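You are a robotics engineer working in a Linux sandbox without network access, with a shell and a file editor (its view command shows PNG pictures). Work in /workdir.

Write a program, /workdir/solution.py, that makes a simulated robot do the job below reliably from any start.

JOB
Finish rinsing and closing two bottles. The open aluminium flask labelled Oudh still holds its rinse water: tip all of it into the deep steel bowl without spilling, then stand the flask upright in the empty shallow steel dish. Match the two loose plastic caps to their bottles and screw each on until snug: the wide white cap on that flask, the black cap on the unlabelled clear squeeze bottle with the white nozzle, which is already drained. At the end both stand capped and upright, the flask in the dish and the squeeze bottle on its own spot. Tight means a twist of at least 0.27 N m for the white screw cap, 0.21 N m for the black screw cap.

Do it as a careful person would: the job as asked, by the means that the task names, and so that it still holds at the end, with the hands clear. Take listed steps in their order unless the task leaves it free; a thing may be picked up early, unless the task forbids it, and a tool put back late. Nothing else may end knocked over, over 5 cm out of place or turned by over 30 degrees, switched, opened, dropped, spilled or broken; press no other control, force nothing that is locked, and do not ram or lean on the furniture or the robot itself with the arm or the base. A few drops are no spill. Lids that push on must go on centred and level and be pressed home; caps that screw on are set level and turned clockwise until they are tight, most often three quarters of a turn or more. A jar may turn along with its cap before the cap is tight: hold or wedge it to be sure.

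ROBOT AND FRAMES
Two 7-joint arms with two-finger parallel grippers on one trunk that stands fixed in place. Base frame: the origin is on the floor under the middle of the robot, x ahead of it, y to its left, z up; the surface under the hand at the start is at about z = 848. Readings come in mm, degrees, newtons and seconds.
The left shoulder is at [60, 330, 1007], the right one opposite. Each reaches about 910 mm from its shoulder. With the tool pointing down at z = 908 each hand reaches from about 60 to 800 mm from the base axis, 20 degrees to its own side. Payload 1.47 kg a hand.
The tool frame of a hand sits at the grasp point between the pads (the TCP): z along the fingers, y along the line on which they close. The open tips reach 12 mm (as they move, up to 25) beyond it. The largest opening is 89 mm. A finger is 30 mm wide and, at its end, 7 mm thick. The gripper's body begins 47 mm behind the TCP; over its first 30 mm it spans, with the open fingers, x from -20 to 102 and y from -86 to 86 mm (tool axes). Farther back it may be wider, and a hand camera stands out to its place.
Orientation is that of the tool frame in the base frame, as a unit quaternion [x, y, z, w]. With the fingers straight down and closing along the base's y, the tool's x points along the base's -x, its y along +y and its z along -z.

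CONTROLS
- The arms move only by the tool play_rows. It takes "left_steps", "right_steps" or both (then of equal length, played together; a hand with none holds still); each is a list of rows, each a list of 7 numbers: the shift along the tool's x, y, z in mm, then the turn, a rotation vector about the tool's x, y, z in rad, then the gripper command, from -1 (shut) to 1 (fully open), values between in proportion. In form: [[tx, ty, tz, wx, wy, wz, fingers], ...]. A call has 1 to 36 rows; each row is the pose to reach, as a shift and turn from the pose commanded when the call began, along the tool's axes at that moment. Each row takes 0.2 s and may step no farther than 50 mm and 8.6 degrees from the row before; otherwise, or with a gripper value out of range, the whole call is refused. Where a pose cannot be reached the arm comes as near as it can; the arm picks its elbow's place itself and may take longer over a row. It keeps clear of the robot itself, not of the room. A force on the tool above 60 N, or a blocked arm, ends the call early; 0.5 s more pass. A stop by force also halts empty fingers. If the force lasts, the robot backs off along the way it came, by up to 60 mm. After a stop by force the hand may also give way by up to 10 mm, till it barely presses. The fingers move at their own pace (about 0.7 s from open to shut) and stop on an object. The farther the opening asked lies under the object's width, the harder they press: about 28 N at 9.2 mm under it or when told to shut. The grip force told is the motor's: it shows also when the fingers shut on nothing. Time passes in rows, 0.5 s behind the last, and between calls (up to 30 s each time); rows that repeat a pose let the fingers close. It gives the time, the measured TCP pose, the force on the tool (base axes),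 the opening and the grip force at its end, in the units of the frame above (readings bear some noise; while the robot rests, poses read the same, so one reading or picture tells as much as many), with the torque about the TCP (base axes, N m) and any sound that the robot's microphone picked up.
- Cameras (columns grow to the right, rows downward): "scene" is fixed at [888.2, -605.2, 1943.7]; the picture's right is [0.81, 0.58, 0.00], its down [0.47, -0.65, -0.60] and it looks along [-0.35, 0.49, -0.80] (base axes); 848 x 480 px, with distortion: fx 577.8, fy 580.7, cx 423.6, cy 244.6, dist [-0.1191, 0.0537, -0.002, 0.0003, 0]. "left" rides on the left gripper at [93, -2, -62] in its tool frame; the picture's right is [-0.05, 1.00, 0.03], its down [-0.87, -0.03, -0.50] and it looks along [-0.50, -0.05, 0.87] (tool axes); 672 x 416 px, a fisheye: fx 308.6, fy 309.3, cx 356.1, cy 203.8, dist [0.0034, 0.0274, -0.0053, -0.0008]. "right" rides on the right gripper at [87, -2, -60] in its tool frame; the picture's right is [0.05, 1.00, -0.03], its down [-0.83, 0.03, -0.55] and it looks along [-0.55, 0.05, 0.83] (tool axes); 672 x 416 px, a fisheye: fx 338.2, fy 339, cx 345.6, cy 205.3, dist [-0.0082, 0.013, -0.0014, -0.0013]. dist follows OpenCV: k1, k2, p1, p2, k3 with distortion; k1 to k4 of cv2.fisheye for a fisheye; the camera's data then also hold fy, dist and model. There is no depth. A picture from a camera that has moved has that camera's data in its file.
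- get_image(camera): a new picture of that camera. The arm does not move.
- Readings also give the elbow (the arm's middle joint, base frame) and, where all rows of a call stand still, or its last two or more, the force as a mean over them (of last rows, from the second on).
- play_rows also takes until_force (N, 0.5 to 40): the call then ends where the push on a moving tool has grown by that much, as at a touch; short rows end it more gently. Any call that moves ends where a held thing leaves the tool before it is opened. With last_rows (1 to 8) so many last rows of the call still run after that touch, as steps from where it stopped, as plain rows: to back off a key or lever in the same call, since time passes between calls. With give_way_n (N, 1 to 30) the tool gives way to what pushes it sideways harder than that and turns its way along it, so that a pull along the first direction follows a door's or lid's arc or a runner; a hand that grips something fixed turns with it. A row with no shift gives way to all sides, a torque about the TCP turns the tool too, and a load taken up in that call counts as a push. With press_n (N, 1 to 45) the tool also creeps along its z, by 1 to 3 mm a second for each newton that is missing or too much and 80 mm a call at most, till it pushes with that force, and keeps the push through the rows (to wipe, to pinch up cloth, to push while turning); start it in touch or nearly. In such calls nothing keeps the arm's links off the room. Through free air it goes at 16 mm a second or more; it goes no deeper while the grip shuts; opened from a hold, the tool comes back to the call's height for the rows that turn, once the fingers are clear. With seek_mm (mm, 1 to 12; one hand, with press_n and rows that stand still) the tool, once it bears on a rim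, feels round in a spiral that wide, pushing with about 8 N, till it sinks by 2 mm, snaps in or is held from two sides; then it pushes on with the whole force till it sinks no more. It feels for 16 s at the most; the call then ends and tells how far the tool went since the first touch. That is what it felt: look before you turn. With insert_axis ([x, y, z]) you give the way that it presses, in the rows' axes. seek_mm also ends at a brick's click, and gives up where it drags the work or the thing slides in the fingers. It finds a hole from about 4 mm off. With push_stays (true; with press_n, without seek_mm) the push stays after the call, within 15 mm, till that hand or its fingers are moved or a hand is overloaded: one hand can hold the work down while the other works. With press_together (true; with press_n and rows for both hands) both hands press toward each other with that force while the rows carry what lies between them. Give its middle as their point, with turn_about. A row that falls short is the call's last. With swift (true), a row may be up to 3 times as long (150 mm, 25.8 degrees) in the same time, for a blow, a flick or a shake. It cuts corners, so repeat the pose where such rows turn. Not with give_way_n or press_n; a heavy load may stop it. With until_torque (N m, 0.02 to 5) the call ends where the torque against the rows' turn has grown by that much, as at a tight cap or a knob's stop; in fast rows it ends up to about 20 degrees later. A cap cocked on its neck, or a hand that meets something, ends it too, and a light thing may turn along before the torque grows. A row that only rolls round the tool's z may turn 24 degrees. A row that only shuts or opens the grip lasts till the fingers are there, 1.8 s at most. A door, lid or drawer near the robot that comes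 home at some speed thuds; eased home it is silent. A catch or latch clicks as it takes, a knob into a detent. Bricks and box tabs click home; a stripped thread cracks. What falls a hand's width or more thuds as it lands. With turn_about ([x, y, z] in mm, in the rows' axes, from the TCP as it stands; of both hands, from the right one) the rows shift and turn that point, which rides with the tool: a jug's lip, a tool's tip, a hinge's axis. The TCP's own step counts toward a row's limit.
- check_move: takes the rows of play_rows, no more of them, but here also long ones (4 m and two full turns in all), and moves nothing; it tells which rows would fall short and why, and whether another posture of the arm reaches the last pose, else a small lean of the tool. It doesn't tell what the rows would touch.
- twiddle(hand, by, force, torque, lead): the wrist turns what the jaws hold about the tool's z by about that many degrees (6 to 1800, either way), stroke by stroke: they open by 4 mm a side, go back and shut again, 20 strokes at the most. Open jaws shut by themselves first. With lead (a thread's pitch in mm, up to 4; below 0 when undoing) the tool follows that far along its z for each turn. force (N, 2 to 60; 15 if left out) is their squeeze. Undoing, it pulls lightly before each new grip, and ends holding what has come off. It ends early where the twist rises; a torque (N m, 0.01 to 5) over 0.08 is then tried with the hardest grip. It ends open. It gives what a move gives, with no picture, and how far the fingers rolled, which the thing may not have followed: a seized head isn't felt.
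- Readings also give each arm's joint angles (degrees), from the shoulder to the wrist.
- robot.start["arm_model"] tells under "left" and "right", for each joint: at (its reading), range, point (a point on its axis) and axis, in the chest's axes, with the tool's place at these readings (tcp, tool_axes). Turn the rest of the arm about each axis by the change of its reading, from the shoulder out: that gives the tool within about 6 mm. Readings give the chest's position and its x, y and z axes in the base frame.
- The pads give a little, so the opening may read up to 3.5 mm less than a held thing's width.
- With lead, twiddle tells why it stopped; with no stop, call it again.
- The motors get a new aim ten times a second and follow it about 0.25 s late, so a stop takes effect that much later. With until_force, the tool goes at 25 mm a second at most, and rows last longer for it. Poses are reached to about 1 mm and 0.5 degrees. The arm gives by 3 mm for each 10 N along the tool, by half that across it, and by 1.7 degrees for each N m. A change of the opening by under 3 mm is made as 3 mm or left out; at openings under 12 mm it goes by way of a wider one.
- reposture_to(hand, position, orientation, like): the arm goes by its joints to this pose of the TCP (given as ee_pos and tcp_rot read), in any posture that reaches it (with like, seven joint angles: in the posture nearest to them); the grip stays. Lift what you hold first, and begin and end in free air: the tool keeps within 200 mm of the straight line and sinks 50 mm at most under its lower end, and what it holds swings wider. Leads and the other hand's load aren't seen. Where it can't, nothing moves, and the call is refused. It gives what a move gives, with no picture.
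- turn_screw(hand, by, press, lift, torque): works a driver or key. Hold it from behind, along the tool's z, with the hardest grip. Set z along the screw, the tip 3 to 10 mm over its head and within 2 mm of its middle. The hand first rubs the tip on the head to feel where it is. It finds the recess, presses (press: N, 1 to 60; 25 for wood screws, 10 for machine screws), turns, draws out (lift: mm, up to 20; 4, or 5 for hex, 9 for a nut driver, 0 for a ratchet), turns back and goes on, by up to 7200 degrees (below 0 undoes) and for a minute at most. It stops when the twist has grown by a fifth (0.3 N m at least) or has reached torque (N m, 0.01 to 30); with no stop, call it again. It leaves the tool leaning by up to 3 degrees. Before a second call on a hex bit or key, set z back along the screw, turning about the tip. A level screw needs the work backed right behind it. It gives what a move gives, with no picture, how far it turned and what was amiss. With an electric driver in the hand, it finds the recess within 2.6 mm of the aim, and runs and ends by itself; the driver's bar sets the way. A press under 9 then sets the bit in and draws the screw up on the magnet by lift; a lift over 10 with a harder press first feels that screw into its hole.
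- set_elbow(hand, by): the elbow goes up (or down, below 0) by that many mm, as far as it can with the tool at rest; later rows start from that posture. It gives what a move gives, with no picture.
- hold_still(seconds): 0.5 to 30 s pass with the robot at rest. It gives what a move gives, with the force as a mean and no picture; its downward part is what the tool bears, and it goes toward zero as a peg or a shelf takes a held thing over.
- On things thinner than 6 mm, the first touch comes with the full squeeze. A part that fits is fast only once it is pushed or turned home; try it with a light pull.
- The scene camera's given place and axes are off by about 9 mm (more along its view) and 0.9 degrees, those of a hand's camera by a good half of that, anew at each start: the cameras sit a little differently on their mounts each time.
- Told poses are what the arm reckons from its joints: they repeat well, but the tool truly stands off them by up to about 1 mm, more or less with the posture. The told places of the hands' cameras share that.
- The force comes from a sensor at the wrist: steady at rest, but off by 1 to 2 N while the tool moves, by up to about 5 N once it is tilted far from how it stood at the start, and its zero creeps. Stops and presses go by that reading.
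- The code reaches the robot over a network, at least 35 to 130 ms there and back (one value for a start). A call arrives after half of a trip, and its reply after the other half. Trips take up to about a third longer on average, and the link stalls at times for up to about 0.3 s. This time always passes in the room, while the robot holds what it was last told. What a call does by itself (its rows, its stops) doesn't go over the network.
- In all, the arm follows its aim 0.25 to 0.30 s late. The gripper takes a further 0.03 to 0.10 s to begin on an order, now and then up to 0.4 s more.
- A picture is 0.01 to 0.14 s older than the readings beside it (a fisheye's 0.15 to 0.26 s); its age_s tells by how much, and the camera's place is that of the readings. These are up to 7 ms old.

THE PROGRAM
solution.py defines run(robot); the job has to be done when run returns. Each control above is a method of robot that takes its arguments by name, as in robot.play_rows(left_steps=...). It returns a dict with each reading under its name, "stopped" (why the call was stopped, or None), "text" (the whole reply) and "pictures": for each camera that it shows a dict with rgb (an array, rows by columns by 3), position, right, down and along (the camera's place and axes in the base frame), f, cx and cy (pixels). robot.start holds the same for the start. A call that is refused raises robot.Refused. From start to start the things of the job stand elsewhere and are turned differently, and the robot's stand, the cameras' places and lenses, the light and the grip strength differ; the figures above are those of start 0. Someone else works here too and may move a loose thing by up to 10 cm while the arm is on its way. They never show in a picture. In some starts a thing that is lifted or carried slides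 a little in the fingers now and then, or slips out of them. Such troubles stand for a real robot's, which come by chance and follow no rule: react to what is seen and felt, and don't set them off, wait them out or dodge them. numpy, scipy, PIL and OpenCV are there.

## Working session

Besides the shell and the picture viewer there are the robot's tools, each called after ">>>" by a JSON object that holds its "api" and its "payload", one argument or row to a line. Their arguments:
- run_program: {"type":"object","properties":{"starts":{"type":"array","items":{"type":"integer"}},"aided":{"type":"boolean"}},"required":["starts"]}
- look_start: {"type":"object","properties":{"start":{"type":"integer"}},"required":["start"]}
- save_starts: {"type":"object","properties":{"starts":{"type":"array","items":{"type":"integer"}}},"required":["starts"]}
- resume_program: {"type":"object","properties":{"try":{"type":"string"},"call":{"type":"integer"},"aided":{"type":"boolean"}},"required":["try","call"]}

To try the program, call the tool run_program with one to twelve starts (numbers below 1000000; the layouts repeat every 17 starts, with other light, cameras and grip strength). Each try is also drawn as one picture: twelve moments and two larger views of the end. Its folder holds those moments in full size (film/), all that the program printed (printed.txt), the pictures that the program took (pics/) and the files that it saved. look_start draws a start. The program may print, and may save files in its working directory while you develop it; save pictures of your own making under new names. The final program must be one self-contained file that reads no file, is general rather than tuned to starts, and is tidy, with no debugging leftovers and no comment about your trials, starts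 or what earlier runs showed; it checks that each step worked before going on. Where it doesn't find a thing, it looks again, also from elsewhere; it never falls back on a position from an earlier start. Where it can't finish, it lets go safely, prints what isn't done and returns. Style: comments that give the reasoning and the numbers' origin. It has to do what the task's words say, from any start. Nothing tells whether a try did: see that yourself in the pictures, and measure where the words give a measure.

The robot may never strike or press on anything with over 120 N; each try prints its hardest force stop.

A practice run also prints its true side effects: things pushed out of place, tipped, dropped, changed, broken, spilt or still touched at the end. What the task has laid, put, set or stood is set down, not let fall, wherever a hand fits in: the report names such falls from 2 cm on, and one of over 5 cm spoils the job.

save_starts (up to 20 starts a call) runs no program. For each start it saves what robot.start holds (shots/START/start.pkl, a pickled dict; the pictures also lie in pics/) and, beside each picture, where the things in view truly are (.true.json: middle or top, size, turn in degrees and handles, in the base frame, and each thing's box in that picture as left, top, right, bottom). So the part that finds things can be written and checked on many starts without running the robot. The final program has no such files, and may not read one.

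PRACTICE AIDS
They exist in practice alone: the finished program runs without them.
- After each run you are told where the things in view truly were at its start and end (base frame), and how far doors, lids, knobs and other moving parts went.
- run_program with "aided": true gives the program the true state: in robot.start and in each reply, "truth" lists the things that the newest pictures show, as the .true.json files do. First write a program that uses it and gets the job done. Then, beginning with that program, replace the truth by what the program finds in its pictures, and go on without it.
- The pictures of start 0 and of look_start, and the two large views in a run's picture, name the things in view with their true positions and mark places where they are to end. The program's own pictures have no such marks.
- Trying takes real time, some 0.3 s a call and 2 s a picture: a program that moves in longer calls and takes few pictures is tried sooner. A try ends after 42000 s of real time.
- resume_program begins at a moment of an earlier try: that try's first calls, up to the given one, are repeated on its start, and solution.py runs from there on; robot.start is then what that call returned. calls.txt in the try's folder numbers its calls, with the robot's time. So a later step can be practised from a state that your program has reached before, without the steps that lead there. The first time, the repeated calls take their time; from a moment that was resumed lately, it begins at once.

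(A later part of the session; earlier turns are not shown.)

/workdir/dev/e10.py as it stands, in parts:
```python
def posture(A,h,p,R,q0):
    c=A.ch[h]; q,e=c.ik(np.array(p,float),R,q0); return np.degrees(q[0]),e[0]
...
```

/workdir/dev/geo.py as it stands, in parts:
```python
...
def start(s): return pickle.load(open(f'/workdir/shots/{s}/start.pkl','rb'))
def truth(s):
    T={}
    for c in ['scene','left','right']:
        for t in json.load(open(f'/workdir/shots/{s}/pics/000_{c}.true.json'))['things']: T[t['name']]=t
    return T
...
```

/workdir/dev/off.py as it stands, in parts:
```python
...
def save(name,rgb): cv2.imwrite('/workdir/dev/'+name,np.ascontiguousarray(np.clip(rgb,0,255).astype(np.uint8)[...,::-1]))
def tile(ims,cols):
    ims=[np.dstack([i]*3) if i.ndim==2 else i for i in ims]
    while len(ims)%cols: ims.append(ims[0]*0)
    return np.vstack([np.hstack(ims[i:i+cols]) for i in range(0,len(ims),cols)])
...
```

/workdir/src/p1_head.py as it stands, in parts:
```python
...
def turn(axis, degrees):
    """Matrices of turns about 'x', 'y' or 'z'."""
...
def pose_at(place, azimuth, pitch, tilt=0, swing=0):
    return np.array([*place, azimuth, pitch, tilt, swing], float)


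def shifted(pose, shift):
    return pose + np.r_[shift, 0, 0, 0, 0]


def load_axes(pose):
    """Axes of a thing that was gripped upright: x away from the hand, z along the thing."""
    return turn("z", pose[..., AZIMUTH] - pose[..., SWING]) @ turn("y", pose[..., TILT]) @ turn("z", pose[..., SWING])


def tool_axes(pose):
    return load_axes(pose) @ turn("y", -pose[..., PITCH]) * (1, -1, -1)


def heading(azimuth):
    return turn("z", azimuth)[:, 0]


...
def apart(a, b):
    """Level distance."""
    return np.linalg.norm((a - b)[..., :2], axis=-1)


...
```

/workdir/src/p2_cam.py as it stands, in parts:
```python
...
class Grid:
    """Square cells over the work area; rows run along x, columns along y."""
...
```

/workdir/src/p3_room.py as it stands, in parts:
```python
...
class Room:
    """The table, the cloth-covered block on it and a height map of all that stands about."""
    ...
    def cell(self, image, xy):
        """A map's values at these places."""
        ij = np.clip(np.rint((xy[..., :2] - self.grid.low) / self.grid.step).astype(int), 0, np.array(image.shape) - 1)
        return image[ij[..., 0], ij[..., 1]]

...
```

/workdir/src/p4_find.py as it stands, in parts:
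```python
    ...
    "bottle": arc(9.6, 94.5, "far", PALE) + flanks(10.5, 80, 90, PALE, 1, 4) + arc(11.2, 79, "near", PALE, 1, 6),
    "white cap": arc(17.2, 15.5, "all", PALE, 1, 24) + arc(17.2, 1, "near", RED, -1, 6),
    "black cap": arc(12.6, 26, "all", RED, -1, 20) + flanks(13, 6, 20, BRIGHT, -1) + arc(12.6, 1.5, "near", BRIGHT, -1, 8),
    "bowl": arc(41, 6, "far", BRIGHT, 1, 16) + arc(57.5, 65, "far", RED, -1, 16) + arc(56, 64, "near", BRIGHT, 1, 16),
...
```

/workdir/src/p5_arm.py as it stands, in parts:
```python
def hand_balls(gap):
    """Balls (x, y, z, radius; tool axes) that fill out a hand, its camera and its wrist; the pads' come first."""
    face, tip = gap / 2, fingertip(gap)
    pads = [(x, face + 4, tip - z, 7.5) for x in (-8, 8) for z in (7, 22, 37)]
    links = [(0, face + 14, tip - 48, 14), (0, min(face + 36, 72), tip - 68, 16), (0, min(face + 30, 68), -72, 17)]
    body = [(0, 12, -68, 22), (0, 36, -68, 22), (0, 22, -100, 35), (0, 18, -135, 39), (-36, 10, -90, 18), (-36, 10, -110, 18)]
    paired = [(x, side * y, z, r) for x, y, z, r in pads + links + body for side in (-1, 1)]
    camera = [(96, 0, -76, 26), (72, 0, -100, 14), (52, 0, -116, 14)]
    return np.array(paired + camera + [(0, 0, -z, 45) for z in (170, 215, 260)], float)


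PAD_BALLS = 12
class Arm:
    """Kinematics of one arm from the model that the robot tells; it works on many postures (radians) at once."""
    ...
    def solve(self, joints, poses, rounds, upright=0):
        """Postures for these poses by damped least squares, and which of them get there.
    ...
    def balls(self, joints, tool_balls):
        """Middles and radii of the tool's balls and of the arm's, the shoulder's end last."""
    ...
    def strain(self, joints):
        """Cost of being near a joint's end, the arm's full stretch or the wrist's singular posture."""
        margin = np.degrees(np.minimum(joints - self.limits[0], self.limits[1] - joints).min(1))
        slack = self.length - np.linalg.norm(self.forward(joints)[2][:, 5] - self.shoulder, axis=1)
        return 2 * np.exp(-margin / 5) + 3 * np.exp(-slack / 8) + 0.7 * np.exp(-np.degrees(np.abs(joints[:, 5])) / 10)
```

View /workdir/dev/m.png

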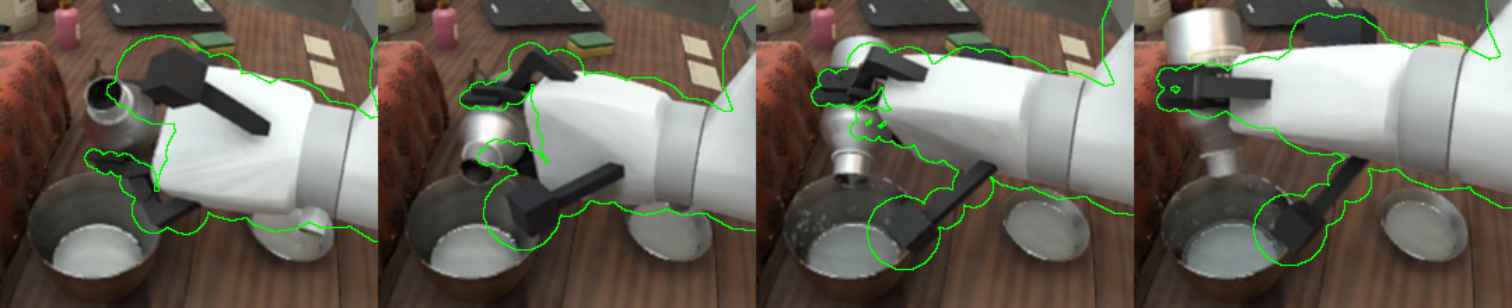

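```bash
cd /workdir; sed -i 's/(96, 0, -76, 26)/(93, 0, -77, 24)/' src/p5_arm.py
cat > src/p6_plan.py <<'EOF'


@dataclass(frozen=True)
class Kind:
    """A thing's measures in mm, taken from its pictures and from the opening that the fingers read on it."""

    tiers: tuple  # radius and top of the upright cylinders that enclose it
    width: float = 0  # the opening on it
    grip: tuple = ()  # the height at which the tool's z meets its axis, and how far beyond the TCP that is
    balls: tuple = ()  # height and radius of the balls that stand for it when it is carried
    seat: float = 0  # of a bottle: the height of its cap's rim where the thread begins
    tight: float = 0  # of a cap: the twist asked, N m


KINDS = {
    "flask": Kind(((29, 90), (18, 131)), 55.7, (54, 7), ((22, 30), (50, 29), (75, 29), (112, 18)), seat=114),
    "bottle": Kind(((23, 76), (13, 108)), 43.9, (51, 7), ((17, 24), (55, 24), (95, 14)), seat=84),
    "white cap": Kind(((17, 16),), 33.1, (8, 19), ((10, 15),), tight=0.27),
    "black cap": Kind(((13, 26),), 26.1, (9, 19), ((12, 14),), tight=0.21),
    "bowl": Kind(((58, 65),)),
    "dish": Kind(((50, 17),)),
}
CAP_OF = {"flask": "white cap", "bottle": "black cap"}
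STROKE = 80


def opening_for(name):
    """Bottles are met with open fingers; round a cap 12 mm a side will do, which keeps the knuckles in."""
    return OPEN if name in CAP_OF else KINDS[name].width + 24


def between(first, last, count):
    return np.linspace(first, last, count + 1)[1:]


def outside(sideways, above):
    """Distance from an upright prism, given that from its wall and that from its top."""
    return np.hypot(np.maximum(sideways, 0), np.maximum(above, 0)) + np.minimum(np.maximum(sideways, above), 0)


class Terrain:
    """Distances from the block and from the things that are no part of the job."""

    def __init__(self, room, feet):
        self.room = room
        step, xy = room.grid.step, room.grid.xy
        self.from_block = step * (ndimage.distance_transform_edt(~room.block) - ndimage.distance_transform_edt(room.block))
        rises = room.rises.copy()
        for name, foot in feet.items():
            rises[apart(xy, foot) < KINDS[name].tiers[0][0] + 18] = 0
        self.from_clutter = step * ndimage.distance_transform_edt(rises == 0)
        self.from_edge = step * ndimage.distance_transform_edt(np.pad(room.table | room.block, 1))[1:-1, 1:-1]
        self.voxel = 2 * step
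        tops = ndimage.maximum_filter(np.where(rises > 0, room.ground + rises, 0), 2)[::2, ::2]
        filled = room.table_z + self.voxel * np.arange(60) < tops[..., None]
        filled[0, 0, 0] = True
        self.field = self.voxel * (ndimage.distance_transform_edt(~filled) - 0.5)

    def clutter(self, points):
        index = np.rint((points - np.r_[self.room.grid.low, self.room.table_z]) / self.voxel).astype(int)
        return self.field[tuple(np.moveaxis(np.clip(index, 0, np.array(self.field.shape) - 1), -1, 0))]

    def ground(self, points):
        """Distance from the table and the block, whose cloth hangs out 15 mm beyond the outline of its top."""
        z = points[..., 2]
        return np.minimum(z - self.room.table_z, outside(self.room.cell(self.from_block, points) - 15, z - self.room.cloth_z))


@dataclass
class Way:
    """One way for a hand: where it ends, what it costs so far, and its legs as (name, poses, postures)."""

    hand: str
    pose: np.ndarray
    joints: np.ndarray
    cost: float = 0.0
    legs: tuple = ()
    offset: np.ndarray = None  # from the TCP to the foot of the gripped thing, in load axes

    def leg(self, name):
        return next(poses for key, poses, _ in self.legs if key == name)

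    def postures(self, name):
        return next(joints for key, _, joints in self.legs if key == name)

    def holding_at(self, foot, azimuth):
        """The pose that has the gripped thing upright on this foot."""
        return pose_at(foot - turn("z", azimuth) @ self.offset, azimuth, self.pose[PITCH])


def cheapest(ways, count):
    return sorted(ways, key=lambda way: way.cost)[:count]


@dataclass
class Planner:
    """Lays out a hand's moves leg by leg, trying many ways at once and keeping those with most room."""

    arms: dict
    terrain: Terrain
    feet: dict
    bodies: dict  # for each hand, the balls that the other hand has to keep clear of

    def moved(self, name, foot):
        return replace(self, feet={**self.feet, name: foot})

    def beside(self, hand, joints, gap):
        """The planner for the other hand while this one is in any of these postures."""
        middles, radii = self.arms[hand].balls(joints, hand_balls(gap))
        return replace(self, bodies={**self.bodies, hand: (middles.reshape(-1, 3), np.tile(radii, len(joints)))})

    def crowding(self, hand, middles, radii, skip):
        """Cost of what is near these balls (one set of them a row); infinite where they touch."""
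        # The pads are meant to come close to the ground, so they count as 15 mm higher.
        raised = middles + 15 * UP * (np.arange(len(radii)) < PAD_BALLS)[:, None]
        room = (self.terrain.ground(raised) - radii).min(1) + 4
        for name, foot in self.feet.items():
            if name not in skip:
                sideways, height = apart(middles, foot), middles[..., 2] - foot[2]
                for radius, top in KINDS[name].tiers:
                    room = np.minimum(room, (outside(sideways - radius, height - top) - radii).min(1))
        others, other_radii = self.bodies[OTHER[hand]]
        gaps = (cdist(middles.reshape(-1, 3), others) - other_radii).min(1).reshape(len(middles), -1) - radii
        # The hand stays 170 mm ahead of the base axis, clear of the arms' feet and the post between them.
        room = np.minimum.reduce([room, gaps.min(1), (middles[..., 0] - radii)[:, :len(hand_balls(0))].min(1) - 170])
        # The clutter's heights are estimates that err on the high side, so they only weigh and never forbid.
        clutter = (self.terrain.clutter(middles) - radii).min(1)
        return np.where(room > 2, 3 * np.exp(-np.maximum(room, 0) / 9), np.inf) + 3 * np.exp(-clutter / 12).clip(max=30)

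    def extend(self, ways, leg, routes, gap, load=None, skip=()):
        """Continue each way by each of its routes (poses and their own cost); drop what is out of reach or blocked."""
        longer = []
        for hand, arm in self.arms.items():
            options = [(way, *route) for way in ways if way.hand == hand for route in routes(way)]
            if not options:
                continue
            poses = np.array([route for _, route, _ in options])
            joints = np.repeat([[way.joints] for way, _, _ in options], poses.shape[1] + 1, axis=1)
            worst, alive = np.zeros(len(options)), np.arange(len(options))
            for step in range(poses.shape[1]):
                before, pose = joints[alive, step], poses[alive, step]
                after, reached = arm.solve(before, pose, 4)
                middles, radii = arm.balls(after, hand_balls(gap))
                if load:
                    heights, sizes = np.array(KINDS[load].balls).T
                    local = np.array([options[i][0].offset for i in alive])[:, None] + heights[:, None] * UP
                    middles = np.hstack([middles, pose[:, None, :3] + local @ load_axes(pose).transpose(0, 2, 1)])
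                    radii = np.r_[radii, sizes]
                cost = self.crowding(hand, middles, radii, (load, *skip)) + arm.strain(after)
                joints[alive, step + 1], worst[alive] = after, np.maximum(worst[alive], cost)
                # A joint that has to swing by over 45 degrees from one pose to the next is passing a singularity.
                alive = alive[reached & np.isfinite(cost) & (np.abs(after - before).max(1) < 0.8)]
                if not len(alive):
                    break
            for i in alive:
                way, route, cost = options[i]
                longer.append(replace(way, pose=route[-1], joints=joints[i, -1], cost=way.cost + cost + worst[i],
                                      legs=way.legs + ((leg, route, joints[i, 1:]),)))
        return cheapest(longer, len(longer))

    def openings(self, hands, poses):
        """Ways that begin at any of these poses, in any posture."""
        return [Way(hand, poses[number], joints) for hand in hands for joints, number in zip(*self.arms[hand].postures(poses))]

    def over(self, name, pose):
        """The poses of a grip's approach: free over all things, and where the camera shows the thing from close by."""
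        close = shifted(pose, 100 * UP - 60 * heading(pose[AZIMUTH]) if name in CAP_OF else 70 * UP)
        # 220 mm over the cloth, a hand that sinks on its way there still passes over the squeeze bottle.
        return shifted(close, UP * max(self.terrain.room.cloth_z + 220 - close[2], 30)), close

    def grips(self, hands, name, pitches):
        """Ways down to a thing, ending with the fingers round it."""
        height, depth = KINDS[name].grip
        poses = np.array([pose_at(self.feet[name] + height * UP, azimuth, pitch)
                          for azimuth in range(-180, 180, 12) for pitch in pitches])
        poses[:, :3] -= depth * tool_axes(poses)[..., 2]
        ways = []
        # The posture is chosen at the grip, where it matters most, and followed back up from there.
        for way in self.extend(self.openings(hands, poses), "grip", lambda way: [([way.pose], 0)], opening_for(name), skip=[name]):
            ways.append(replace(way, offset=turn("z", -way.pose[AZIMUTH]) @ (self.feet[name] - way.pose[:3])))
        risen = self.leave(ways, name, "approach")
        return [replace(way, pose=way.leg("grip")[0], joints=way.postures("grip")[0]) for way in risen]

    def leave(self, ways, name, leg="leave"):
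        """Take the open hand off a thing and up."""
        def routes(way):
            high, close = self.over(name, way.pose)
            return [(np.vstack([between(way.pose, close, 4), between(close, high, 3)]), 0)]
        return self.extend(ways, leg, routes, opening_for(name), skip=[name])

    def carry(self, ways, name, foot, clearance, count=30):
        """Lift a thing and take it level to at least this far over a foot; lower and less turned is better."""
        width = KINDS[name].width

        def lifts(way):
            lowest = max(way.pose[2] + 25, foot[2] + clearance - way.offset[2])
            return [(between(way.pose, shifted(way.pose, UP * (lowest + extra - way.pose[2])), 2), extra / 400)
                    for extra in (0, 45, 95, 150)]

        def crossings(way):
            for change in range(-120, 121, 15):
                end = way.holding_at(foot, way.pose[AZIMUTH] + change)
                end[2] = way.pose[2]
                yield between(way.pose, end, 8), abs(change) / 500

        lifted = self.extend(cheapest(ways, count), "lift", lifts, width, skip=[name])
        return self.extend(lifted, "cross", crossings, width, load=name)

    def lower(self, ways, name, foot, skip=()):
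        """Take a carried thing straight down onto a foot."""
        def routes(way):
            return [(between(way.pose, way.holding_at(foot, way.pose[AZIMUTH]), 3), 0)]
        return self.extend(ways, "lower", routes, KINDS[name].width, skip=[name, *skip])

    def place(self, ways, name, foot, count=30):
        """Carry a thing to a foot, set it down and leave it."""
        return self.leave(self.lower(self.carry(ways, name, foot, 45, count), name, foot), name)

    def pour(self, ways):
        """Carry the flask over the bowl, and tip it about its lip; the ways end upright again."""
        radius, depth = KINDS["bowl"].tiers[0]
        rim = self.feet["bowl"] + depth * UP
        # The flask's shoulder slopes by 30 degrees, so the last water leaves at 120; 135 makes sure of it.
        tilts = np.arange(15, 136, 15.0)

        def routes(way):
            for swing, height, rise in itertools.product((-90, -70, -50, -30, 30, 50, 70, 90), (28, 45), (0, 25)):
                # A steep hand has its camera near the flask's axis, in the stream's way if it tips sideways.
                if abs(swing) <= way.pose[PITCH] + 15:
                    poses = np.tile(way.pose, (len(tilts), 1))
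                    poses[:, TILT], poses[:, SWING] = tilts, swing
                    # The lip comes down as the body swings clear of the rim, and rises again for the hand's sake.
                    level = height + 125 * np.cos(np.radians(tilts)).clip(0) ** 1.4 + rise * ((tilts - 105) / 30).clip(0)
                    # The stream arcs forward, so the lip stays 10 mm short of the middle.
                    lip = rim + level[:, None] * UP - 10 * heading(way.pose[AZIMUTH] - swing)
                    poses[:, :3] = lip - load_axes(poses) @ (way.offset + 123 * UP + 13 * heading(-swing))
                    yield poses, (height - 28) / 40 + rise / 120

        over = one_each(self.carry(ways, "flask", rim, 28), 40)
        tipped = self.extend(over, "tip", routes, KINDS["flask"].width, load="flask")
        return one_each([replace(way, pose=way.leg("cross")[-1], joints=way.postures("cross")[-1]) for way in tipped], 12)

    def screw(self, ways, bottle):
        """Carry a cap onto its bottle and make one clockwise stroke, with room for the fingers to open."""
        cap, seat = CAP_OF[bottle], self.feet[bottle] + KINDS[bottle].seat * UP
        seated = self.lower(one_each(self.carry(ways, cap, seat, 45, 8), 60), cap, seat, skip=[bottle])

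        def routes(way):
            return [(between(way.pose, way.pose - STROKE * np.eye(7)[AZIMUTH], 5), 0)]
        return self.extend(seated, "stroke", routes, KINDS[cap].width + 10, skip=[bottle, cap])


def one_each(ways, count):
    """The cheapest ways, but only one for each attitude of the hand and its wrist."""
    kept = {}
    for way in cheapest(ways, len(ways)):
        kept.setdefault((way.hand, round(way.pose[AZIMUTH] / 15), way.pose[PITCH], *np.rint(way.joints[4:] / 1.5)), way)
    return list(kept.values())[:count]
EOF
cat >> dev/off.py <<'EOF'

PARK={h:pose_at([300,SIDE[h]*400,1150],0,0) for h in HANDS}
def planner(s):
    V,R=room(s); st=geo.start(s%17); arms={h:Arm(st,h) for h in HANDS}
    F=pickle.load(open(f'/workdir/dev/found{s}.pkl','rb')); feet={k:np.array(v[0][0] if isinstance(v,list) else v) for k,v in F.items()}
    P=Planner(arms,Terrain(R,feet),feet,{})
    for h in HANDS:
        q,_=arms[h].postures(PARK[h][None]); q=q[np.argmin(np.abs(q[:,4]))]; P=P.beside(h,q[None],89)
    return P
def show(w):
    print(' ',w.hand,'cost %.2f'%w.cost,' | '.join(f'{n} {np.round(p[-1]).astype(int).tolist()}' for n,p,j in w.legs)); print('      q',[np.round(np.degrees(j[-1])).astype(int).tolist() for n,p,j in w.legs if n in('grip','tip','lower','stroke')])
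EOF
cat > dev/t.py <<'EOF'
exec(open('/workdir/dev/off.py').read())
print(pickle.load(open(f'/workdir/dev/found0.pkl','rb')))
for s in (0,1,4,13,2,3,7,11):
    P=planner(s); t=time.time(); print(s,{k:np.round(v).tolist() for k,v in P.feet.items()})
    g=P.grips(HANDS,'flask',(66,76,86)); t1=time.time()
    p=P.pour(g); t2=time.time()
    d=P.place(p,'flask',P.feet['dish']+4*UP); print(len(g),len(p),len(d),'%.1f %.1f %.1f'%(t1-t,t2-t1,time.time()-t2))
    for w in (d or p or g)[:1]: show(w)
EOF
python dev/t.py
```

```text
{'flask': array([703.48, 103.05, 718.04]), 'bowl': array([638.64, -23.83, 718.04]), 'dish': array([814.24,  95.8 , 718.04]), 'white cap': array([712.02, 194.66, 718.04]), 'bottle': array([ 421.52, -152.18,  847.83]), 'black cap': array([ 496.18, -193.39,  847.83])}Traceback (most recent call last):
  File "/workdir/dev/t.py", line 4, in <module>
    P=planner(s); t=time.time(); print(s,{k:np.round(v).tolist() for k,v in P.feet.items()})
  File "<string>", line 52, in planner
  File "all", line 592, in __init__
  File "all", line 61, in apart
ValueError: operands could not be broadcast together with shapes (220,310,2) (3,) 
```

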